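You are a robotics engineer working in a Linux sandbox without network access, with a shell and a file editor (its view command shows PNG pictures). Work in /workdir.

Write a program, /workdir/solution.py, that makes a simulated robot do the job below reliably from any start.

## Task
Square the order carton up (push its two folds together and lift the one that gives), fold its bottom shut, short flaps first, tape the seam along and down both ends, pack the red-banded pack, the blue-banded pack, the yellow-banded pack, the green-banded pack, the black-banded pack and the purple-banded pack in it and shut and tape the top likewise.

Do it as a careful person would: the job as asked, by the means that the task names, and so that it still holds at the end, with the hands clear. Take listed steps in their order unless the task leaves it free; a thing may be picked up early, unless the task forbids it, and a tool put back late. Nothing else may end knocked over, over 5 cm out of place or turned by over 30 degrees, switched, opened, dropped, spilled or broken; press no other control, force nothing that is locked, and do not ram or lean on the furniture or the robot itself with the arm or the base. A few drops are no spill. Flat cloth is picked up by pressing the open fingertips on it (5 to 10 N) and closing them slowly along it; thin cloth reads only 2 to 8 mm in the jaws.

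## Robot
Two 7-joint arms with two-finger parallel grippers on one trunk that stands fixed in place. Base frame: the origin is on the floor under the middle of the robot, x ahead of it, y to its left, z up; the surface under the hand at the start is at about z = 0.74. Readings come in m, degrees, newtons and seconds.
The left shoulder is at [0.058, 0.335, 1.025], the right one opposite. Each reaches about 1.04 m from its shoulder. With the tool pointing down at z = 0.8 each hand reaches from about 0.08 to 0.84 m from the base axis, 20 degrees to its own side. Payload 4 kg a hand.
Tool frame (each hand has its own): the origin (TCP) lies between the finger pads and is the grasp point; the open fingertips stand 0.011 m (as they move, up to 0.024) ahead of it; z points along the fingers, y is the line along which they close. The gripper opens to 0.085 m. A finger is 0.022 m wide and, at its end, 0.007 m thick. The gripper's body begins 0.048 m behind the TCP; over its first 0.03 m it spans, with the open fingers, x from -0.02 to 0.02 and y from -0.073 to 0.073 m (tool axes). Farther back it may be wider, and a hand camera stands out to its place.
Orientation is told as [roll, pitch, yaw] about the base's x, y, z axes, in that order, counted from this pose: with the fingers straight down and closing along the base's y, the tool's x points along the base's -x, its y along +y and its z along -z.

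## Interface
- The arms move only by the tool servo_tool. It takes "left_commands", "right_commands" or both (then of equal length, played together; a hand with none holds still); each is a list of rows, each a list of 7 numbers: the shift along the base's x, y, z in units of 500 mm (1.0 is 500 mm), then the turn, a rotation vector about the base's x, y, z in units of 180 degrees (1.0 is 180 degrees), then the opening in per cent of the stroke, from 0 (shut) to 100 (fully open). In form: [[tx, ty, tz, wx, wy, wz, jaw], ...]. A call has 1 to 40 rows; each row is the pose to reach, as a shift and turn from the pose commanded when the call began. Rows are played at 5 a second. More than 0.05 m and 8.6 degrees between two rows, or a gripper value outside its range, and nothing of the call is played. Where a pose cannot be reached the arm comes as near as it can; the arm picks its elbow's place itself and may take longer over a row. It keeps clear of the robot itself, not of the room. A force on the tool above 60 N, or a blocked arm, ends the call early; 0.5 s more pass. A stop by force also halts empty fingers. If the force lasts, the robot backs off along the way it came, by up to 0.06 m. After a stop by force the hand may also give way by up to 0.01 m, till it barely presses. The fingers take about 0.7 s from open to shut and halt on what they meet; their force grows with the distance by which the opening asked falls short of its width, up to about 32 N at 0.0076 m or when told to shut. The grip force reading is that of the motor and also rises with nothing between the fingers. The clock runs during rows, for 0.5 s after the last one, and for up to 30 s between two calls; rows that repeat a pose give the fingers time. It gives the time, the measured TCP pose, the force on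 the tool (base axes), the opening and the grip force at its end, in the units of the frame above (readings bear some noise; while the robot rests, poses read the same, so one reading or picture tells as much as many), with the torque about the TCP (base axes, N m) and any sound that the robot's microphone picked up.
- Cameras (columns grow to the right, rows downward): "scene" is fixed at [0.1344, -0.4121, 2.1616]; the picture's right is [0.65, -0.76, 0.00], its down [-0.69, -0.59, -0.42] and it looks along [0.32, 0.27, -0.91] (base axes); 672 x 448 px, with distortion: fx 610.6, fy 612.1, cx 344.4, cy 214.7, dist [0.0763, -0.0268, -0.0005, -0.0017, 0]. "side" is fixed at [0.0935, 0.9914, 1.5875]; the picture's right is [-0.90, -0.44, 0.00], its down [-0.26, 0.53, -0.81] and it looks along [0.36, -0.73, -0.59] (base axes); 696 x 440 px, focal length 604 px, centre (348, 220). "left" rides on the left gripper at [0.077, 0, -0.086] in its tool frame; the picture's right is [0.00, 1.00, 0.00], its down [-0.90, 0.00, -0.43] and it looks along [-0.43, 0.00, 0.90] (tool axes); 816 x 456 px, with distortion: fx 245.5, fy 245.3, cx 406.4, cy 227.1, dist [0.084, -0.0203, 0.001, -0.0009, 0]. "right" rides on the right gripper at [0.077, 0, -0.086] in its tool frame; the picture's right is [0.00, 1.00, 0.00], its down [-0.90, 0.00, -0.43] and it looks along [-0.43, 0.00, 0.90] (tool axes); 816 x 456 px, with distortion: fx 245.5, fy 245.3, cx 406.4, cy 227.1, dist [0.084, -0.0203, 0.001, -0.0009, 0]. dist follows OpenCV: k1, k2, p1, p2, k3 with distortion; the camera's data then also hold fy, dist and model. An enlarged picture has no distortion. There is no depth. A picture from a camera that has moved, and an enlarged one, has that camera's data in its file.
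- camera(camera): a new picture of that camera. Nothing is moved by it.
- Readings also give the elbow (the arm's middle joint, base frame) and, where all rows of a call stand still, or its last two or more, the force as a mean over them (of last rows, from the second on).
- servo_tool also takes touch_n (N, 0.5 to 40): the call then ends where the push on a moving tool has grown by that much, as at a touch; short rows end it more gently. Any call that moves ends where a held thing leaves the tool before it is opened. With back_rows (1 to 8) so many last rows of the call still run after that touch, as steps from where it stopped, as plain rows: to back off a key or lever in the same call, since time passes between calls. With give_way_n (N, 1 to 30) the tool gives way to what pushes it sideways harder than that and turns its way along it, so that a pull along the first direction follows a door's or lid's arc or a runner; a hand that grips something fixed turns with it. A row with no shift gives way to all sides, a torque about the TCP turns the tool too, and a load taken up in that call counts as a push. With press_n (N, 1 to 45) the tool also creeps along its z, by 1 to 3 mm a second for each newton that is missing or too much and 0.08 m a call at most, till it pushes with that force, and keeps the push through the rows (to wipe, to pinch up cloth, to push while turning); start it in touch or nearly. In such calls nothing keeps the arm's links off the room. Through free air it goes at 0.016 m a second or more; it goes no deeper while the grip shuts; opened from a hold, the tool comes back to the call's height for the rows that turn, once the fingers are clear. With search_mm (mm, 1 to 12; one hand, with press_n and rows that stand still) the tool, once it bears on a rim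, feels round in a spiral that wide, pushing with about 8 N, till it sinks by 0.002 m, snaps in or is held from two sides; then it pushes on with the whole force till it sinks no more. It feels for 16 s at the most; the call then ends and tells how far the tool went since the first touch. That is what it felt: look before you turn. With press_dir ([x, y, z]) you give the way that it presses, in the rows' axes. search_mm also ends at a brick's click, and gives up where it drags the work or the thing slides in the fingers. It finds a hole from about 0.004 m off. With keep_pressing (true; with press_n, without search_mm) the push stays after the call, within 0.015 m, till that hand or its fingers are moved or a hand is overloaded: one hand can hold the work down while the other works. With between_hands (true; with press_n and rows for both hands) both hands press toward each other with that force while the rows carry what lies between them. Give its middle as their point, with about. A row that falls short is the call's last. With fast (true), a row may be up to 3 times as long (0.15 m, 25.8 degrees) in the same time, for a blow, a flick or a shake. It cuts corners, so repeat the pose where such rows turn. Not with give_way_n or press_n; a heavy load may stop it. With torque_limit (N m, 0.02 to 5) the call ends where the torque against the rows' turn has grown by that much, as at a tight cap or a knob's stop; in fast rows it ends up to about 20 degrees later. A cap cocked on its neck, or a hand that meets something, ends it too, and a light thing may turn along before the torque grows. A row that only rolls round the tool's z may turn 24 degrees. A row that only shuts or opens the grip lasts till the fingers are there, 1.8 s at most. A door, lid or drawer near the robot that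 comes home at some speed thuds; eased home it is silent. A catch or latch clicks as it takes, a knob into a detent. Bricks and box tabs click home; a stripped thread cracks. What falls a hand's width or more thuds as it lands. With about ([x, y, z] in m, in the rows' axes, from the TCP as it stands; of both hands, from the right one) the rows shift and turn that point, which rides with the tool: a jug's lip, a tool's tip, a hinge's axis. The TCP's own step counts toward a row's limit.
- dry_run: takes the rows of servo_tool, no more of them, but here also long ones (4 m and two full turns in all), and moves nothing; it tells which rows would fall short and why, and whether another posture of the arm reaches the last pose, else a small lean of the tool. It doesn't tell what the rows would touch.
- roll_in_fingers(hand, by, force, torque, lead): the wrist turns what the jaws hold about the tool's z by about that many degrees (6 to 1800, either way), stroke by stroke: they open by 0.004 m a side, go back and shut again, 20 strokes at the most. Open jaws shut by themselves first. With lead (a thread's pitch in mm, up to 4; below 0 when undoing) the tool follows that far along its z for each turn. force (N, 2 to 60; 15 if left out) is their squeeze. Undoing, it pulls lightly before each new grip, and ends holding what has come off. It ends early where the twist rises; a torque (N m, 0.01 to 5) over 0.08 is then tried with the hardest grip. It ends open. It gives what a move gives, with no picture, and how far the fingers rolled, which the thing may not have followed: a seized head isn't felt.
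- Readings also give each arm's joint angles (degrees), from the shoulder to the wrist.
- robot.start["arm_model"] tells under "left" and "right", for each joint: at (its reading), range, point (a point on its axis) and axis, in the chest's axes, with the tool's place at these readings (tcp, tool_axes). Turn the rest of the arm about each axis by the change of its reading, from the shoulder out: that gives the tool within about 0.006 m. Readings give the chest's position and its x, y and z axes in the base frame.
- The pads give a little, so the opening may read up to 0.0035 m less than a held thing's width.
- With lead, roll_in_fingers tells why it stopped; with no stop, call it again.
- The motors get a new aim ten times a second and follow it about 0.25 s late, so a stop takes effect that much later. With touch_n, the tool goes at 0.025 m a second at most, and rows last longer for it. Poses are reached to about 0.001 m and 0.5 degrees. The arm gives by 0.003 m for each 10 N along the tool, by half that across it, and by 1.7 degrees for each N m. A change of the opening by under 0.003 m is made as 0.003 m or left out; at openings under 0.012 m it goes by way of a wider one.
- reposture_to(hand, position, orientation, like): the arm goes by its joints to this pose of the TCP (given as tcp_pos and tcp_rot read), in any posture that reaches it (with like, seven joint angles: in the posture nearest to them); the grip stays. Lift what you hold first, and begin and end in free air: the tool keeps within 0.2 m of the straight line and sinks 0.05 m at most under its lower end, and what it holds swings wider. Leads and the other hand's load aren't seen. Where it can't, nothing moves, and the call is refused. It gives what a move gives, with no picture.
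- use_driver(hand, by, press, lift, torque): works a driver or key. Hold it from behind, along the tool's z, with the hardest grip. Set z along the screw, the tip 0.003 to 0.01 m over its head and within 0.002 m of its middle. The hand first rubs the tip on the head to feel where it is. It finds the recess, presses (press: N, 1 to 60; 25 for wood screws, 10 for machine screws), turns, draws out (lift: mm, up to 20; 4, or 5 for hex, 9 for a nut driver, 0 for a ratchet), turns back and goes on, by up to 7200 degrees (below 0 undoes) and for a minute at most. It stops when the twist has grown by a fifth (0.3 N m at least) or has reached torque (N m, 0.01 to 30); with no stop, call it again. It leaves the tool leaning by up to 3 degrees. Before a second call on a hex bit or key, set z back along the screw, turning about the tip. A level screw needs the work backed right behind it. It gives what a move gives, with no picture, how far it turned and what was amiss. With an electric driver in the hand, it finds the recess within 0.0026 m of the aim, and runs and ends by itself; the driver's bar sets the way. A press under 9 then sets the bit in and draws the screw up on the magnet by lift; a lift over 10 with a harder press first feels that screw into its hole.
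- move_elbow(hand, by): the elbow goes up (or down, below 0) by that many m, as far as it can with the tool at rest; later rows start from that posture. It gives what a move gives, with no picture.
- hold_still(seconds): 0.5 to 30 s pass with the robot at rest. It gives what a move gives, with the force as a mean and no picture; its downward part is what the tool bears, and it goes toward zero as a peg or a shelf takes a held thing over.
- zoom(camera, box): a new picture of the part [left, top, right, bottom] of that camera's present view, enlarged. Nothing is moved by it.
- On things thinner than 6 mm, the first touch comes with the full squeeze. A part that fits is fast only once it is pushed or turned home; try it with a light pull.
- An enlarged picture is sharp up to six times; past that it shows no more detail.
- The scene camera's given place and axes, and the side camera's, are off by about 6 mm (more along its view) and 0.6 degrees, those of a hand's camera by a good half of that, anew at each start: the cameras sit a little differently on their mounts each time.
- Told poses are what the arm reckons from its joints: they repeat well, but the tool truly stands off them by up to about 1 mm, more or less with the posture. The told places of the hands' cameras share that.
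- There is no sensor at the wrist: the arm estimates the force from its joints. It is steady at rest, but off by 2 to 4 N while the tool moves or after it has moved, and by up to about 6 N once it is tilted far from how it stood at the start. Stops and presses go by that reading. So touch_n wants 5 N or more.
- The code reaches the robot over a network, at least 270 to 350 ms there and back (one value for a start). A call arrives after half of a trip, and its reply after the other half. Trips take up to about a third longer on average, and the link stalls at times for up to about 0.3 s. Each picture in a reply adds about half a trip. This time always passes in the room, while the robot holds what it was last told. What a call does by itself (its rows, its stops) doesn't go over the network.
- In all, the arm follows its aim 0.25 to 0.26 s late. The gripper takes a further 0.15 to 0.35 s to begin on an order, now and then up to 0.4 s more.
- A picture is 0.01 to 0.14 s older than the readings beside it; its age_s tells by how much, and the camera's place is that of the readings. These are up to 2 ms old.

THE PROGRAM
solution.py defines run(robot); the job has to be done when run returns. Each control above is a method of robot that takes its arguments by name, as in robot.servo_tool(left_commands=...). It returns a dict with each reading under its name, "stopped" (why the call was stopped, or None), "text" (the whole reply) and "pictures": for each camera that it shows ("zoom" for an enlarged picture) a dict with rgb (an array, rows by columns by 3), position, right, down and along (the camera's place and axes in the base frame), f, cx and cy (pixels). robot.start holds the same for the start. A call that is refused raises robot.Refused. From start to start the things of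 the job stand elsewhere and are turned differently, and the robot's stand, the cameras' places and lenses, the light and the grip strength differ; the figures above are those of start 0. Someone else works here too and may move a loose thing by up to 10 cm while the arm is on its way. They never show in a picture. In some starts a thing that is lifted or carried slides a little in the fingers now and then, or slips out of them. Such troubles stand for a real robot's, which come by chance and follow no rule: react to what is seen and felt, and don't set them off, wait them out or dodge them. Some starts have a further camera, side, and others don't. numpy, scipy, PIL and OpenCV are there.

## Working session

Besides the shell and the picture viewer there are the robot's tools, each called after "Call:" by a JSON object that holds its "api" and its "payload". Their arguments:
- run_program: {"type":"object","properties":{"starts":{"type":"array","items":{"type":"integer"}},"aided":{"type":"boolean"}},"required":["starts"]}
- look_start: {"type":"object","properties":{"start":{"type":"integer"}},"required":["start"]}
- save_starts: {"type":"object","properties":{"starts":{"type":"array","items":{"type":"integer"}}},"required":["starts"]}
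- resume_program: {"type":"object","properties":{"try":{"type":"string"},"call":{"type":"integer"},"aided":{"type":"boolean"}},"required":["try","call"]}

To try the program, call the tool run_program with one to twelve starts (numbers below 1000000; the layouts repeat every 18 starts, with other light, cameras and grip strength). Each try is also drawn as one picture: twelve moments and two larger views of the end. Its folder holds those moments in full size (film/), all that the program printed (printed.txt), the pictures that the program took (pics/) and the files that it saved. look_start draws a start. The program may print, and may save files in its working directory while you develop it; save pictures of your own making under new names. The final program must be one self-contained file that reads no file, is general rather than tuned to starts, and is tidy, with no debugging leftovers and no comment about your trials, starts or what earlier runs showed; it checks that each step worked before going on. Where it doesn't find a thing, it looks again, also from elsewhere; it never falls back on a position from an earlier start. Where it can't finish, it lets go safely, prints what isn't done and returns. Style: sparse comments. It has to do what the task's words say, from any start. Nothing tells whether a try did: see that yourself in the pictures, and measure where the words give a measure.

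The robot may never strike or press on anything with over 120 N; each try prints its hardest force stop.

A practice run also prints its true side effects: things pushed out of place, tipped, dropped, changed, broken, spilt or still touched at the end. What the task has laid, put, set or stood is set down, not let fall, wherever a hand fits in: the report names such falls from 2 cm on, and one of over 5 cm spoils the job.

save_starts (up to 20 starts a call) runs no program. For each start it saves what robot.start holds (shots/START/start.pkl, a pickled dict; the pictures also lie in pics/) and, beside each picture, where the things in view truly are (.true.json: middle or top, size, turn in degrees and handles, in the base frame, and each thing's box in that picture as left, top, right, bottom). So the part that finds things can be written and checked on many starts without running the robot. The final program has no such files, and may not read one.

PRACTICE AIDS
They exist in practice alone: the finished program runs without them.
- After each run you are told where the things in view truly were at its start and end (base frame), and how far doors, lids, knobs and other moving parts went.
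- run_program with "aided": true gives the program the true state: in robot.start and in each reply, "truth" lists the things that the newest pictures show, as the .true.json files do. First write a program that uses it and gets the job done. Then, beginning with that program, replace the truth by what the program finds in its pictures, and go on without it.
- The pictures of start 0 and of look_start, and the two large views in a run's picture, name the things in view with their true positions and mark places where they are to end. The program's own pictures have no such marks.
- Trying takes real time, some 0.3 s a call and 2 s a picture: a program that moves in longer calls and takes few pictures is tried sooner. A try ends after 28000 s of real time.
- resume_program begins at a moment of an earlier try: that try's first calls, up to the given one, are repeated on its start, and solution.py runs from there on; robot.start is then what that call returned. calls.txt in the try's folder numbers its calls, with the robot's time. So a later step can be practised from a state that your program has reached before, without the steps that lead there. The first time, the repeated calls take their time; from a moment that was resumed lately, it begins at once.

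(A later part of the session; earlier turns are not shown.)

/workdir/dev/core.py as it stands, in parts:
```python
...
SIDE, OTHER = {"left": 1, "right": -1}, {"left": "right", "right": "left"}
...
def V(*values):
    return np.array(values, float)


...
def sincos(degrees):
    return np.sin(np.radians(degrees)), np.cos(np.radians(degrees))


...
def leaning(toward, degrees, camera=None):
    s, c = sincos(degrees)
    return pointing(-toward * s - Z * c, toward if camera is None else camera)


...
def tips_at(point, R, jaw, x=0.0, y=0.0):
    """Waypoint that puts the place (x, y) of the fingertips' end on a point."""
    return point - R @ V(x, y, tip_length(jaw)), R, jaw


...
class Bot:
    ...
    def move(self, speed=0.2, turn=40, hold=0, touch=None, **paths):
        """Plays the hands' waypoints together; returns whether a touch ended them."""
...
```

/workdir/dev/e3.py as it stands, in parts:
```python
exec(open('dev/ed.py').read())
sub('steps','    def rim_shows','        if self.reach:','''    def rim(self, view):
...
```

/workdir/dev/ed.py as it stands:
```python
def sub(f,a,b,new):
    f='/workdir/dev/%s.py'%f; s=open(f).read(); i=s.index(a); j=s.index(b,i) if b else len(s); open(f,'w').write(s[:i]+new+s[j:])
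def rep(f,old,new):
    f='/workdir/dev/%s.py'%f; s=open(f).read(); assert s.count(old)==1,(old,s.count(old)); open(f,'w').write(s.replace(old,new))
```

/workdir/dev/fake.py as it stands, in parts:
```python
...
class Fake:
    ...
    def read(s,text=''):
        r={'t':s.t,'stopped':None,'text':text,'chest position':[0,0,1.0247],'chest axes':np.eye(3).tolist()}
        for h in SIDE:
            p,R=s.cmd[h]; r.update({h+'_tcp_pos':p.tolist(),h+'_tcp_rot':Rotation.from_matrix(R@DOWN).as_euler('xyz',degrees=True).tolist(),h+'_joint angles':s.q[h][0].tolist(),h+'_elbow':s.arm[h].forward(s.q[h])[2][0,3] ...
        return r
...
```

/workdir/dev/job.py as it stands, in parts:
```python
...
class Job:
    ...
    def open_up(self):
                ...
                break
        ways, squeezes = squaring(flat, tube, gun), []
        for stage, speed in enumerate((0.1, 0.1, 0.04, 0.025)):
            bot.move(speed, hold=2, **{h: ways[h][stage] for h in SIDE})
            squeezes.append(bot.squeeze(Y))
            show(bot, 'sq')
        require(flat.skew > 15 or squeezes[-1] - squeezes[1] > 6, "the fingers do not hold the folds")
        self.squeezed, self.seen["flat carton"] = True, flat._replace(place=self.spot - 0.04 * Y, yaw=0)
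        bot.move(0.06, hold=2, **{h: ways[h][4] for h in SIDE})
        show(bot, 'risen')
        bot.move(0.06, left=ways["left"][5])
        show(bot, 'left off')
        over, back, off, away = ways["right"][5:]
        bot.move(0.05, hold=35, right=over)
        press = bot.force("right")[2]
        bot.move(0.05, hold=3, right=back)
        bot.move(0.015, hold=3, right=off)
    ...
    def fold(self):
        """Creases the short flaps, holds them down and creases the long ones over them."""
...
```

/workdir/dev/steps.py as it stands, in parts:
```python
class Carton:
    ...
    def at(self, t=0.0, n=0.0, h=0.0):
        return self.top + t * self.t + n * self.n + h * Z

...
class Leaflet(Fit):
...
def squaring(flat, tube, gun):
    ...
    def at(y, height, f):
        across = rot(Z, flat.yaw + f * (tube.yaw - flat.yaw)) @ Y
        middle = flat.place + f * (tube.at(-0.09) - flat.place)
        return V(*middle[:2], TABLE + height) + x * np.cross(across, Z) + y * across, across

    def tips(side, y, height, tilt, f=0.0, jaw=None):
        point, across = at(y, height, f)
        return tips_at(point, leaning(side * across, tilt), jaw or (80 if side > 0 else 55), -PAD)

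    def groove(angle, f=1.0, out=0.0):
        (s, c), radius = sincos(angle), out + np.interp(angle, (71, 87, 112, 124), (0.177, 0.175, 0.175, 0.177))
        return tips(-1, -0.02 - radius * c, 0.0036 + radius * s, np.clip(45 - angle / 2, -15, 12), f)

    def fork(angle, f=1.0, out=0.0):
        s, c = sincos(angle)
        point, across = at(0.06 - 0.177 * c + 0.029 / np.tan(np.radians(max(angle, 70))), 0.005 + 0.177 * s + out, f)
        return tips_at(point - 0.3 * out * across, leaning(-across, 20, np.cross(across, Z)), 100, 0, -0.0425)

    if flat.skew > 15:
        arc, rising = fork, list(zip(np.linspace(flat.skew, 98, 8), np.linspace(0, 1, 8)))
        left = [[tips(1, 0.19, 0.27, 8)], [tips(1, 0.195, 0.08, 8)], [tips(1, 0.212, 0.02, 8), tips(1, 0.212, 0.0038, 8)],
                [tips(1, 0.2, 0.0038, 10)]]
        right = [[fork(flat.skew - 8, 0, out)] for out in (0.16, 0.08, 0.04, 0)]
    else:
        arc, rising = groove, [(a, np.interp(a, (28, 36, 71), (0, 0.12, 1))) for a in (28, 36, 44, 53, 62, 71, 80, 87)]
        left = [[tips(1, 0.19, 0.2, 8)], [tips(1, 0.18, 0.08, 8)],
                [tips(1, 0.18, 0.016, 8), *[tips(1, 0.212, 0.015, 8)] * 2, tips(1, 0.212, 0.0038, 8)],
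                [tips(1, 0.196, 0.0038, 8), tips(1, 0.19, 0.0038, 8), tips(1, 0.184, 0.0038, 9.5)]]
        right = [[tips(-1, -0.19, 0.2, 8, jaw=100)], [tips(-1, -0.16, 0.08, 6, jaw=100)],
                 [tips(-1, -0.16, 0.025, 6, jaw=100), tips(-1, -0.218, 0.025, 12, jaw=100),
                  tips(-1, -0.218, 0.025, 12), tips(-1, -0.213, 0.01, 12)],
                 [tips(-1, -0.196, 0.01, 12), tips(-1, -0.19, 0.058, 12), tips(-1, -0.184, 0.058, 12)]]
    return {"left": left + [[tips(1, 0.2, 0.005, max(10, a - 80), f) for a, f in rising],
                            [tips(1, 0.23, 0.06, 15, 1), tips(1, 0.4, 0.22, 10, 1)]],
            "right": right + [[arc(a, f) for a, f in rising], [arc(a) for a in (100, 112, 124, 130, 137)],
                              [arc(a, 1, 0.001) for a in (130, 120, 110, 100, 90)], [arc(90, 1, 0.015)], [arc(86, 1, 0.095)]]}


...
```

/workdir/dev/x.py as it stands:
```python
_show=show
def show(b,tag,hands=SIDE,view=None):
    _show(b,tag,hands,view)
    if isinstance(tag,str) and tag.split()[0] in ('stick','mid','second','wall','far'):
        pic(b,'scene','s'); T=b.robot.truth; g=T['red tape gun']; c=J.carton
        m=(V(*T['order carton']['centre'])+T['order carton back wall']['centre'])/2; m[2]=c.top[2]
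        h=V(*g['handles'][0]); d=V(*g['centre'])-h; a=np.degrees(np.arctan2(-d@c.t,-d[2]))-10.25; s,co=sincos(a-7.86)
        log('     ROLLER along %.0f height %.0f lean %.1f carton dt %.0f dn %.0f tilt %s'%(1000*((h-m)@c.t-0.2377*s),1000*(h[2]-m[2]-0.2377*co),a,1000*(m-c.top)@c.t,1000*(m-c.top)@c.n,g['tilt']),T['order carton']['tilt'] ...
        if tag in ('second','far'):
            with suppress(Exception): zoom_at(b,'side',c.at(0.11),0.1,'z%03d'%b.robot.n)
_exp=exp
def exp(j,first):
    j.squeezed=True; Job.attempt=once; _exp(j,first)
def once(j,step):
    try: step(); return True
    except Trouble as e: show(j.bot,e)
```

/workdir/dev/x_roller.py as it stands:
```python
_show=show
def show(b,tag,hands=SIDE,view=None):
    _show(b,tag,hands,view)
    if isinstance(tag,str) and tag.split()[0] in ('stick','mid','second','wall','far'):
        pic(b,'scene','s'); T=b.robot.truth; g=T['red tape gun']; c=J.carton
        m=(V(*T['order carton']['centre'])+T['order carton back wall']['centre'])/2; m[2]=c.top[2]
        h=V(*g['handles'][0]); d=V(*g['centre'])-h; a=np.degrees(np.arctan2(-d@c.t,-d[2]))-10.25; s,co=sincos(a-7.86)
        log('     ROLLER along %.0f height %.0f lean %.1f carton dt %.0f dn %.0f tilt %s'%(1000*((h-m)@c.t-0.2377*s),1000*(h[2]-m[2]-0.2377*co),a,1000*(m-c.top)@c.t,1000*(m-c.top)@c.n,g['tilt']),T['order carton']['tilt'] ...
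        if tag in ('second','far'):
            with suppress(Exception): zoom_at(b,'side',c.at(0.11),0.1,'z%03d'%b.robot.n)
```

```bash
cd /workdir && python3 - <<'E'
exec(open('dev/ed.py').read())
sub('steps','    def groove(','    if flat.skew > 15:','''    def fold(angle):
        (s, c), radius = sincos(angle), np.interp(angle, (71, 87, 112, 124), (0.177, 0.175, 0.175, 0.177))
        return V(-0.02 - radius * c, 0.0036 + radius * s)

    def groove(angle, f=1.0, up=0.0):
        return tips(-1, *(fold(angle) + (0, up)), np.clip(45 - angle / 2, -15, 12), f)

    def fork(angle, f=1.0, up=0.0):
        point, across = at(*(fold(angle) + (0.08 + 0.029 / np.tan(np.radians(max(angle, 70))) - 0.3 * up, up)), f)
        return tips_at(point, leaning(-across, 20, np.cross(across, Z)), 100, 0, -0.0425)

''')
rep('steps','[[fork(flat.skew - 8, 0, out)] for out in','[[fork(flat.skew - 8, 0, up)] for up in')
E
./mk2 086_start240 1 2
```

```text
== 1 square the carton #42 t138
```

Call:
{"api": "resume_program", "payload": {"try": "086_start240", "call": 42, "aided": true}}

```text
start 240: the program ran to its end; ended at 212 s after 21 calls; force stops 0; side effects: none; picture: runs/093_start240/film.png
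truly, at the start (base frame, m): order carton middle [0.535, 0.097, 0.742], turned -85.0 degrees; red-banded pack middle [0.404, 0.358, 0.765], turned 6.0 degrees; order carton inside top [0.473, 0.091, 0.833], turned -85.0 degrees; blue-banded pack middle [0.492, 0.326, 0.765], turned 0.0 degrees; yellow-banded pack middle [0.575, 0.322, 0.765], turned 2.0 degrees; green-banded pack middle [0.707, 0.309, 0.765], turned -2.0 degrees; black-banded pack middle [0.472, -0.497, 0.765], turned 95.0 degrees; purple-banded pack middle [0.758, -0.469, 0.765], turned 72.0 degrees; order carton back bottom flap middle [0.438, -0.093, 0.752], turned to 0.0 degrees (shut 90.0, open 0.0); order carton back wall middle [0.552, -0.082, 0.752], turned to 178.0 degrees (shut 90.0, open 0.0); order carton left bottom flap middle [0.423, 0.107, 0.749], turned to 0.0 degrees (shut 90.0, open 0.0); order carton left wall middle [0.533, 0.117, 0.749], turned to 2.0 degrees (shut 90.0, open 0.0); order carton front bottom flap middle [0.421, 0.086, 0.742], turned to 0.0 degrees (shut 90.0, open 0.0); order carton back top flap middle [0.665, -0.072, 0.752], turned to 0.0 degrees (shut 90.0, open 0.0); order carton left top flap middle [0.642, 0.127, 0.749], turned to 0.0 degrees (shut 90.0, open 0.0); red tape gun middle [0.588, -0.32, 0.769], turned -2.0 degrees
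truly, at the end (base frame, m): order carton middle [0.582, 0.013, 0.742], turned -90.0 degrees; red-banded pack middle [0.404, 0.358, 0.765], turned 6.0 degrees; order carton inside top [0.52, 0.013, 0.833], turned -90.0 degrees; blue-banded pack middle [0.492, 0.326, 0.765], turned 0.0 degrees; yellow-banded pack middle [0.575, 0.332, 0.765], turned 1.0 degrees; green-banded pack middle [0.707, 0.309, 0.765], turned -2.0 degrees; black-banded pack middle [0.472, -0.497, 0.765], turned 95.0 degrees; purple-banded pack middle [0.758, -0.469, 0.765], turned 72.0 degrees; order carton back wall middle [0.582, 0.018, 0.925], turned to 88.5 degrees (shut 90.0, open 0.0); order carton back bottom flap middle [0.468, 0.017, 0.925], turned to 0.0 degrees (shut 90.0, open 0.0); order carton back top flap middle [0.696, 0.019, 0.925], turned to 0.0 degrees (shut 90.0, open 0.0); order carton left wall middle [0.581, 0.127, 0.834], turned to 91.5 degrees (shut 90.0, open 0.0); order carton right wall middle [0.582, -0.096, 0.834], turned to 91.5 degrees (shut 90.0, open 0.0); order carton left bottom flap middle [0.471, 0.127, 0.834], turned to -0.0 degrees (shut 90.0, open 0.0); order carton right bottom flap middle [0.472, -0.097, 0.834], turned to -0.0 degrees (shut 90.0, open 0.0); order carton left top flap middle [0.691, 0.128, 0.834], turned to -0.0 degrees (shut 90.0, open 0.0)
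truly, parts that move: order carton back bottom flap turns from 90 (shut) to 0 (open) degrees: 0 at the start, 0 to 0 on the way, 0 at the end; order carton back wall turns from 90 (shut) to 0 (open) degrees: 178 at the start, 45 to 178 on the way, 88.5 at the end; order carton left bottom flap turns from 90 (shut) to 0 (open) degrees: 0 at the start, 0 to 0 on the way, -0 at the end; order carton left wall turns from 90 (shut) to 0 (open) degrees: 2 at the start, 2 to 135 on the way, 91.5 at the end; order carton front bottom flap turns from 90 (shut) to 0 (open) degrees: 0 at the start, 0 to 0.2 on the way, 0.2 at the end; order carton back top flap turns from 90 (shut) to 0 (open) degrees: 0 at the start, 0 to 0 on the way, 0 at the end; order carton left top flap turns from 90 (shut) to 0 (open) degrees: 0 at the start, 0 to 0 on the way, -0 at the end; order carton right bottom flap turns from 90 (shut) to 0 (open) degrees: -0 at the start, -0 to -0 on the way, -0 at the end
1@42 troubles 0
```

```bash
cd /workdir && cp dev/x_roller.py dev/x.py && ./mk2 - 0 2
```

```text
(no output)
```

Call:
{"api": "run_program", "payload": {"starts": [240,231], "aided": true}}

```text
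start 240: the program ran to its end; ended at 212 s after 64 calls; force stops 0; side effects: none; picture: runs/094_start240/film.png
truly, at the start (base frame, m): order carton middle [0.535, 0.097, 0.742], turned -85.0 degrees; red-banded pack middle [0.404, 0.358, 0.765], turned 6.0 degrees; order carton inside top [0.473, 0.091, 0.833], turned -85.0 degrees; blue-banded pack middle [0.492, 0.326, 0.765], turned 0.0 degrees; yellow-banded pack middle [0.575, 0.322, 0.765], turned 2.0 degrees; green-banded pack middle [0.707, 0.309, 0.765], turned -2.0 degrees; black-banded pack middle [0.472, -0.497, 0.765], turned 95.0 degrees; purple-banded pack middle [0.758, -0.469, 0.765], turned 72.0 degrees; order carton back bottom flap middle [0.438, -0.093, 0.752], turned to 0.0 degrees (shut 90.0, open 0.0); order carton back wall middle [0.552, -0.082, 0.752], turned to 178.0 degrees (shut 90.0, open 0.0); order carton left bottom flap middle [0.423, 0.107, 0.749], turned to 0.0 degrees (shut 90.0, open 0.0); order carton left wall middle [0.533, 0.117, 0.749], turned to 2.0 degrees (shut 90.0, open 0.0); order carton front bottom flap middle [0.421, 0.086, 0.742], turned to 0.0 degrees (shut 90.0, open 0.0); order carton back top flap middle [0.665, -0.072, 0.752], turned to 0.0 degrees (shut 90.0, open 0.0); order carton left top flap middle [0.642, 0.127, 0.749], turned to 0.0 degrees (shut 90.0, open 0.0); red tape gun middle [0.588, -0.32, 0.769], turned -2.0 degrees
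truly, at the end (base frame, m): order carton middle [0.585, 0.013, 0.742], turned -90.0 degrees; red-banded pack middle [0.404, 0.358, 0.765], turned 6.0 degrees; order carton inside top [0.523, 0.013, 0.833], turned -90.0 degrees; blue-banded pack middle [0.492, 0.326, 0.765], turned 0.0 degrees; yellow-banded pack middle [0.575, 0.331, 0.765], turned 0.0 degrees; green-banded pack middle [0.707, 0.309, 0.765], turned -2.0 degrees; black-banded pack middle [0.472, -0.497, 0.765], turned 95.0 degrees; purple-banded pack middle [0.758, -0.469, 0.765], turned 72.0 degrees; order carton back wall middle [0.586, 0.018, 0.925], turned to 88.3 degrees (shut 90.0, open 0.0); order carton back bottom flap middle [0.472, 0.019, 0.925], turned to 0.0 degrees (shut 90.0, open 0.0); order carton back top flap middle [0.699, 0.018, 0.925], turned to 0.0 degrees (shut 90.0, open 0.0); order carton right wall middle [0.585, -0.096, 0.834], turned to 91.7 degrees (shut 90.0, open 0.0); order carton left wall middle [0.586, 0.127, 0.834], turned to 91.7 degrees (shut 90.0, open 0.0); order carton left bottom flap middle [0.476, 0.128, 0.834], turned to -0.0 degrees (shut 90.0, open 0.0); order carton right bottom flap middle [0.475, -0.096, 0.834], turned to -0.0 degrees (shut 90.0, open 0.0); order carton left top flap middle [0.696, 0.127, 0.834], turned to -0.0 degrees (shut 90.0, open 0.0)
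truly, parts that move: order carton back bottom flap turns from 90 (shut) to 0 (open) degrees: 0 at the start, 0 to 0 on the way, 0 at the end; order carton back wall turns from 90 (shut) to 0 (open) degrees: 178 at the start, 45 to 178 on the way, 88.3 at the end; order carton left bottom flap turns from 90 (shut) to 0 (open) degrees: 0 at the start, 0 to 0 on the way, -0 at the end; order carton left wall turns from 90 (shut) to 0 (open) degrees: 2 at the start, 2 to 135 on the way, 91.7 at the end; order carton front bottom flap turns from 90 (shut) to 0 (open) degrees: 0 at the start, 0 to 0.2 on the way, 0.2 at the end; order carton back top flap turns from 90 (shut) to 0 (open) degrees: 0 at the start, 0 to 0 on the way, 0 at the end; order carton left top flap turns from 90 (shut) to 0 (open) degrees: 0 at the start, 0 to 0 on the way, -0 at the end; order carton front top flap turns from 90 (shut) to 0 (open) degrees: 0 at the start, 0 to 0.2 on the way, 0.2 at the end
1@20 troubles 1

start 231: the program ran to its end; ended at 132 s after 38 calls; force stops 0; side effects: none; picture: runs/094_start231/film.png
truly, at the start (base frame, m): order carton middle [0.643, -0.007, 0.742], turned -91.0 degrees; red-banded pack middle [0.507, 0.261, 0.765], turned 1.0 degrees; order carton inside top [0.581, -0.006, 0.833], turned -91.0 degrees; blue-banded pack middle [0.589, 0.294, 0.765], turned -2.0 degrees; yellow-banded pack middle [0.677, 0.276, 0.765], turned 0.0 degrees; green-banded pack middle [0.783, 0.235, 0.765], turned 15.0 degrees; black-banded pack middle [0.545, -0.532, 0.765], turned 93.0 degrees; purple-banded pack middle [0.822, -0.548, 0.765], turned 84.0 degrees; order carton back bottom flap middle [0.526, -0.185, 0.752], turned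 to 0.0 degrees (shut 90.0, open 0.0); order carton back wall middle [0.64, -0.187, 0.752], turned to 178.0 degrees (shut 90.0, open 0.0); order carton front bottom flap middle [0.529, -0.005, 0.742], turned to 0.0 degrees (shut 90.0, open 0.0); order carton left bottom flap middle [0.533, 0.015, 0.749], turned to 0.0 degrees (shut 90.0, open 0.0); order carton left wall middle [0.643, 0.013, 0.749], turned to 2.0 degrees (shut 90.0, open 0.0); order carton back top flap middle [0.754, -0.189, 0.752], turned to 0.0 degrees (shut 90.0, open 0.0); red tape gun middle [0.705, -0.372, 0.769], turned -1.0 degrees; order carton front top flap middle [0.757, -0.01, 0.742], turned to 0.0 degrees (shut 90.0, open 0.0)
truly, at the end (base frame, m): order carton middle [0.586, 0.005, 0.742], turned -90.0 degrees; red-banded pack middle [0.507, 0.261, 0.765], turned 1.0 degrees; order carton inside top [0.524, 0.004, 0.833], turned -90.0 degrees; blue-banded pack middle [0.589, 0.294, 0.765], turned -2.0 degrees; yellow-banded pack middle [0.677, 0.276, 0.765], turned 0.0 degrees; green-banded pack middle [0.783, 0.235, 0.765], turned 15.0 degrees; black-banded pack middle [0.545, -0.532, 0.765], turned 93.0 degrees; purple-banded pack middle [0.822, -0.548, 0.765], turned 84.0 degrees; order carton back wall middle [0.586, 0.01, 0.925], turned to 88.2 degrees (shut 90.0, open 0.0); order carton back bottom flap middle [0.472, 0.01, 0.925], turned to 0.0 degrees (shut 90.0, open 0.0); order carton back top flap middle [0.699, 0.011, 0.925], turned to 0.0 degrees (shut 90.0, open 0.0); order carton left wall middle [0.585, 0.119, 0.834], turned to 91.8 degrees (shut 90.0, open 0.0); order carton right wall middle [0.586, -0.104, 0.834], turned to 91.8 degrees (shut 90.0, open 0.0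); order carton left bottom flap middle [0.475, 0.119, 0.834], turned to -0.0 degrees (shut 90.0, open 0.0); order carton right bottom flap middle [0.476, -0.105, 0.834], turned to -0.0 degrees (shut 90.0, open 0.0); order carton left top flap middle [0.695, 0.12, 0.834], turned to -0.0 degrees (shut 90.0, open 0.0)
truly, parts that move: order carton back bottom flap turns from 90 (shut) to 0 (open) degrees: 0 at the start, 0 to 0 on the way, 0 at the end; order carton back wall turns from 90 (shut) to 0 (open) degrees: 178 at the start, 45 to 178 on the way, 88.2 at the end; order carton front bottom flap turns from 90 (shut) to 0 (open) degrees: 0 at the start, 0 to 0.1 on the way, 0.1 at the end; order carton left bottom flap turns from 90 (shut) to 0 (open) degrees: 0 at the start, 0 to 0 on the way, -0 at the end; order carton left wall turns from 90 (shut) to 0 (open) degrees: 2 at the start, 2 to 135 on the way, 91.8 at the end; order carton back top flap turns from 90 (shut) to 0 (open) degrees: 0 at the start, 0 to 0 on the way, 0 at the end; order carton front top flap turns from 90 (shut) to 0 (open) degrees: 0 at the start, 0 to 0 on the way, 0 at the end; order carton right bottom flap turns from 90 (shut) to 0 (open) degrees: -0 at the start, -0 to -0 on the way, -0 at the end
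1@20 troubles 0
```

```bash
cd /workdir && W=200 ./lg 094 " see " | tail -40
```

```text
== 0 look over the table #0 t0
 wall -0.652 spot [0.585 0.03 ] scores 49 79 82 93 93 95 94 89 97
== 1 square the carton #20 t53
sq #25 | l [636 103 954] F[-1. -1.4 0.5] w68 | r [ 624 -302 949] F[ 0.5 -2.3 -1.6] w85
sq #26 | l [635 94 834] F[-0.3 -0.4 0.2] w68 | r [ 624 -272 829] F[-1.1 -1.7 0.7] w85
sq #27 | l [636 126 758] F[-1.1 -1.2 1.3] w68 | r [ 623 -328 769] F[ 1.2 -0.7 -0.8] w47
sq #28 | l [638 110 758] F[ 1.2 13.8 1.1] w69 | r [ 624 -310 817] F[ -1.4 -14.2 0.3] w48
 moved #29 order ca [0.586, -0.004, 0.742] -90.0 0
risen #29 | l [575 143 759] F[ 1.1 10.9 0.7] w68 | r [ 574 -127 944] F[ -1.4 -10.8 7.1] w48
left off #30 | l [572 334 974] F[-0.9 -1.1 -0.6] w68 | r [ 573 -121 944] F[-0.4 -4.2 4. ] w47
 moved #31 order ca [0.587, 0.011, 0.742] -90.0 0
press 14.5 #35
END
--- 094_start240
== 0 look over the table #0 t0
 wall -0.602 spot [0.5808 0.0346] scores 73 77 83 91 96 94 95 89 97
== 1 square the carton #20 t51
sq #25 | l [522 210 955] F[ 3.5 -1. -0.7] w68 | r [ 561 -194 949] F[-0.5 -0.1 -0.6] w85
sq #26 | l [524 200 834] F[ 2.2 -1.3 -1.6] w68 | r [ 558 -164 829] F[ 0.4 -0.2 -0.1] w85
sq #27 | l [521 232 759] F[ 1.3 -0.1 0.7] w68 | r [ 563 -220 768] F[-0.4 -0.9 -0.6] w47
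sq #28 | l [522 215 758] F[-1.4 16.4 1.9] w69 | r [ 563 -202 818] F[ 2.4 -14.6 1.9] w47
 moved #29 order ca [0.584, 0.003, 0.742] -90.0 0
risen #29 | l [583 148 759] F[ 2.3 10.4 -1.3] w68 | r [ 582 -123 945] F[-0.7 -9.9 7.3] w48
 moved #30 order ca [0.587, 0.082, 0.742] -90.0 0
 #30 servo row 9 (right hand): LEFT
left off #31 | l [581 338 975] F[ 1.1 -0.8 -1.4] w68 | r [ 581 -116 939] F[-0.4 0.2 -0.1] w45
press -0.6 #36
TROUBLE the carton has not opened square:1339 open_up:1376 require:36
at #37 | l [581 338 975] F[-0.1 -0.8 -1.4] w68 | r [ 581 -120 1034] F[-0.5 -1.1 -0.4] w45
sq #50 | l [ 607 196 1025] F[ 0.7 -0.3 -0.4] w68 | r [ 607 -193 965] F[-0.4 1.2 -0.7] w85
sq #51 | l [607 201 834] F[ 0.3 -1.9 -0.7] w68 | r [ 608 -169 885] F[ 0.4 0.1 -0.1] w85
sq #52 | l [607 218 759] F[ 1.3 -1.5 1.1] w68 | r [ 608 -157 845] F[ 0.3 -0.6 0.3] w85
sq #53 | l [607 210 758] F[0.5 4.1 0. ] w68 | r [ 609 -148 806] F[ 1.1 -6.5 2.7] w86
 moved #54 order ca [0.588, 0.03, 0.742] -90.0 0
risen #54 | l [609 160 759] F[-1.1 25.5 2.5] w69 | r [611 -51 922] F[ 0.5 -19.1 14.3] w86
 #55 servo row 3 (left hand): LEFT
left off #56 | l [604 337 975] F[-0.9 -1.1 -0.2] w68 | r [610 -38 922] F[ 3.5 -2.3 12.1] w86
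 moved #57 order ca [0.587, 0.016, 0.742] -90.0 0
press 14.7 #61
END
```

```bash
cd /workdir && python3 - <<'E'
exec(open('dev/ed.py').read())
rep('steps','for a in (28, 36, 44, 53, 62, 71, 80, 87)]','for a in (28, 36, 44, 53, 62, 71, 80, 87, 94)]')
rep('steps','np.linspace(flat.skew, 98, 8)','np.linspace(flat.skew, 94, 8)')
rep('steps','''max(10, a - 80), f) for a, f in rising],
                            [tips(1, 0.23, 0.06, 15, 1), tips''','''max(10, a - 81), f) for a, f in rising],
                            [tips(1, 0.222, 0.005, 12, 1), tips(1, 0.24, 0.06, 15, 1), tips''')
rep('job','bot.move(0.06, hold=2, **{h: ways[h][4] for h in SIDE})','bot.move(0.06, hold=10, **{h: ways[h][4] for h in SIDE})')
E
./mk2 094_start240 1 2
```

```text
== 1 square the carton #20 t51
```

Call:
{"api": "resume_program", "payload": {"try": "094_start240", "call": 20, "aided": true}}

```text
start 240: the program ran to its end; ended at 119 s after 18 calls; force stops 0; side effects: none; picture: runs/095_start240/film.png
truly, at the start (base frame, m): order carton middle [0.535, 0.097, 0.742], turned -85.0 degrees; red-banded pack middle [0.404, 0.358, 0.765], turned 6.0 degrees; order carton inside top [0.473, 0.091, 0.833], turned -85.0 degrees; blue-banded pack middle [0.492, 0.326, 0.765], turned 0.0 degrees; yellow-banded pack middle [0.575, 0.322, 0.765], turned 2.0 degrees; green-banded pack middle [0.707, 0.309, 0.765], turned -2.0 degrees; black-banded pack middle [0.472, -0.497, 0.765], turned 95.0 degrees; purple-banded pack middle [0.758, -0.469, 0.765], turned 72.0 degrees; order carton back bottom flap middle [0.438, -0.093, 0.752], turned to 0.0 degrees (shut 90.0, open 0.0); order carton back wall middle [0.552, -0.082, 0.752], turned to 178.0 degrees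 (shut 90.0, open 0.0); order carton left bottom flap middle [0.423, 0.107, 0.749], turned to 0.0 degrees (shut 90.0, open 0.0); order carton left wall middle [0.533, 0.117, 0.749], turned to 2.0 degrees (shut 90.0, open 0.0); order carton front bottom flap middle [0.421, 0.086, 0.742], turned to 0.0 degrees (shut 90.0, open 0.0); order carton back top flap middle [0.665, -0.072, 0.752], turned to 0.0 degrees (shut 90.0, open 0.0); order carton left top flap middle [0.642, 0.127, 0.749], turned to 0.0 degrees (shut 90.0, open 0.0); red tape gun middle [0.588, -0.32, 0.769], turned -2.0 degrees
truly, at the end (base frame, m): order carton middle [0.579, 0.003, 0.742], turned -90.0 degrees; red-banded pack middle [0.404, 0.358, 0.765], turned 6.0 degrees; order carton inside top [0.516, 0.003, 0.833], turned -90.0 degrees; blue-banded pack middle [0.492, 0.326, 0.765], turned 0.0 degrees; yellow-banded pack middle [0.575, 0.332, 0.765], turned 1.0 degrees; green-banded pack middle [0.707, 0.309, 0.765], turned -2.0 degrees; black-banded pack middle [0.472, -0.497, 0.765], turned 95.0 degrees; purple-banded pack middle [0.758, -0.469, 0.765], turned 72.0 degrees; order carton back wall middle [0.579, 0.01, 0.925], turned to 88.0 degrees (shut 90.0, open 0.0); order carton back bottom flap middle [0.465, 0.01, 0.925], turned to 0.0 degrees (shut 90.0, open 0.0); order carton back top flap middle [0.692, 0.009, 0.925], turned to 0.0 degrees (shut 90.0, open 0.0); order carton left wall middle [0.579, 0.118, 0.834], turned to 92.0 degrees (shut 90.0, open 0.0); order carton left bottom flap middle [0.469, 0.118, 0.834], turned to -0.0 degrees (shut 90.0, open 0.0); order carton right wall middle [0.579, -0.106, 0.834], turned to 92.0 degrees (shut 90.0, open 0.0); order carton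 right bottom flap middle [0.469, -0.106, 0.834], turned to 0.0 degrees (shut 90.0, open 0.0); order carton left top flap middle [0.689, 0.118, 0.834], turned to -0.0 degrees (shut 90.0, open 0.0)
truly, parts that move: order carton back bottom flap turns from 90 (shut) to 0 (open) degrees: 0 at the start, 0 to 0 on the way, 0 at the end; order carton back wall turns from 90 (shut) to 0 (open) degrees: 178 at the start, 45 to 178 on the way, 88 at the end; order carton left bottom flap turns from 90 (shut) to 0 (open) degrees: 0 at the start, 0 to 0 on the way, -0 at the end; order carton left wall turns from 90 (shut) to 0 (open) degrees: 2 at the start, 2 to 135 on the way, 92 at the end; order carton front bottom flap turns from 90 (shut) to 0 (open) degrees: 0 at the start, 0 to 0 on the way, 0 at the end; order carton back top flap turns from 90 (shut) to 0 (open) degrees: 0 at the start, 0 to 0 on the way, 0 at the end; order carton left top flap turns from 90 (shut) to 0 (open) degrees: 0 at the start, 0 to 0 on the way, -0 at the end; order carton front top flap turns from 90 (shut) to 0 (open) degrees: 0 at the start, 0 to 0.1 on the way, 0.1 at the end
1@20 troubles 0
```

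```bash
cd /workdir && W=200 ./lg 095 " see " | tail -40
```

```text
--- 095_start240
== 1 square the carton #20 t51
sq #25 | l [529 210 955] F[ 1.8 -2.9 -0.1] w68 | r [ 566 -194 948] F[-0.1 -0.9 -0.9] w85
sq #26 | l [529 200 835] F[ 1.2 -1.2 0.5] w68 | r [ 563 -164 829] F[-0.4 -0.7 -0.6] w85
sq #27 | l [526 232 759] F[ 1.6 -2. -0.5] w68 | r [ 568 -220 768] F[-1. -0.5 -0.4] w47
sq #28 | l [529 216 758] F[ 0. 13.4 1.6] w69 | r [ 568 -201 817] F[ 1. -15.8 1. ] w47
 moved #29 order ca [0.579, -0.029, 0.745] -90.0 2
risen #29 | l [583 145 759] F[ 2.9 6.7 -0.9] w68 | r [ 582 -100 940] F[ 0.2 -7.8 -0.3] w45
left off #30 | l [581 339 975] F[ 0.8 -0.2 -2.4] w68 | r [581 -94 940] F[ 0.4 -0.9 1.7] w46
 moved #31 order ca [0.581, 0.015, 0.742] -90.0 0
 moved #33 order ca [0.579, 0.003, 0.742] -90.0 0
press 14.7 #35
END
```

```bash
cd /workdir && ./mkf && cp solution.py dev/final_096.py
```

```text
 1726 11118 86530 solution.py
```

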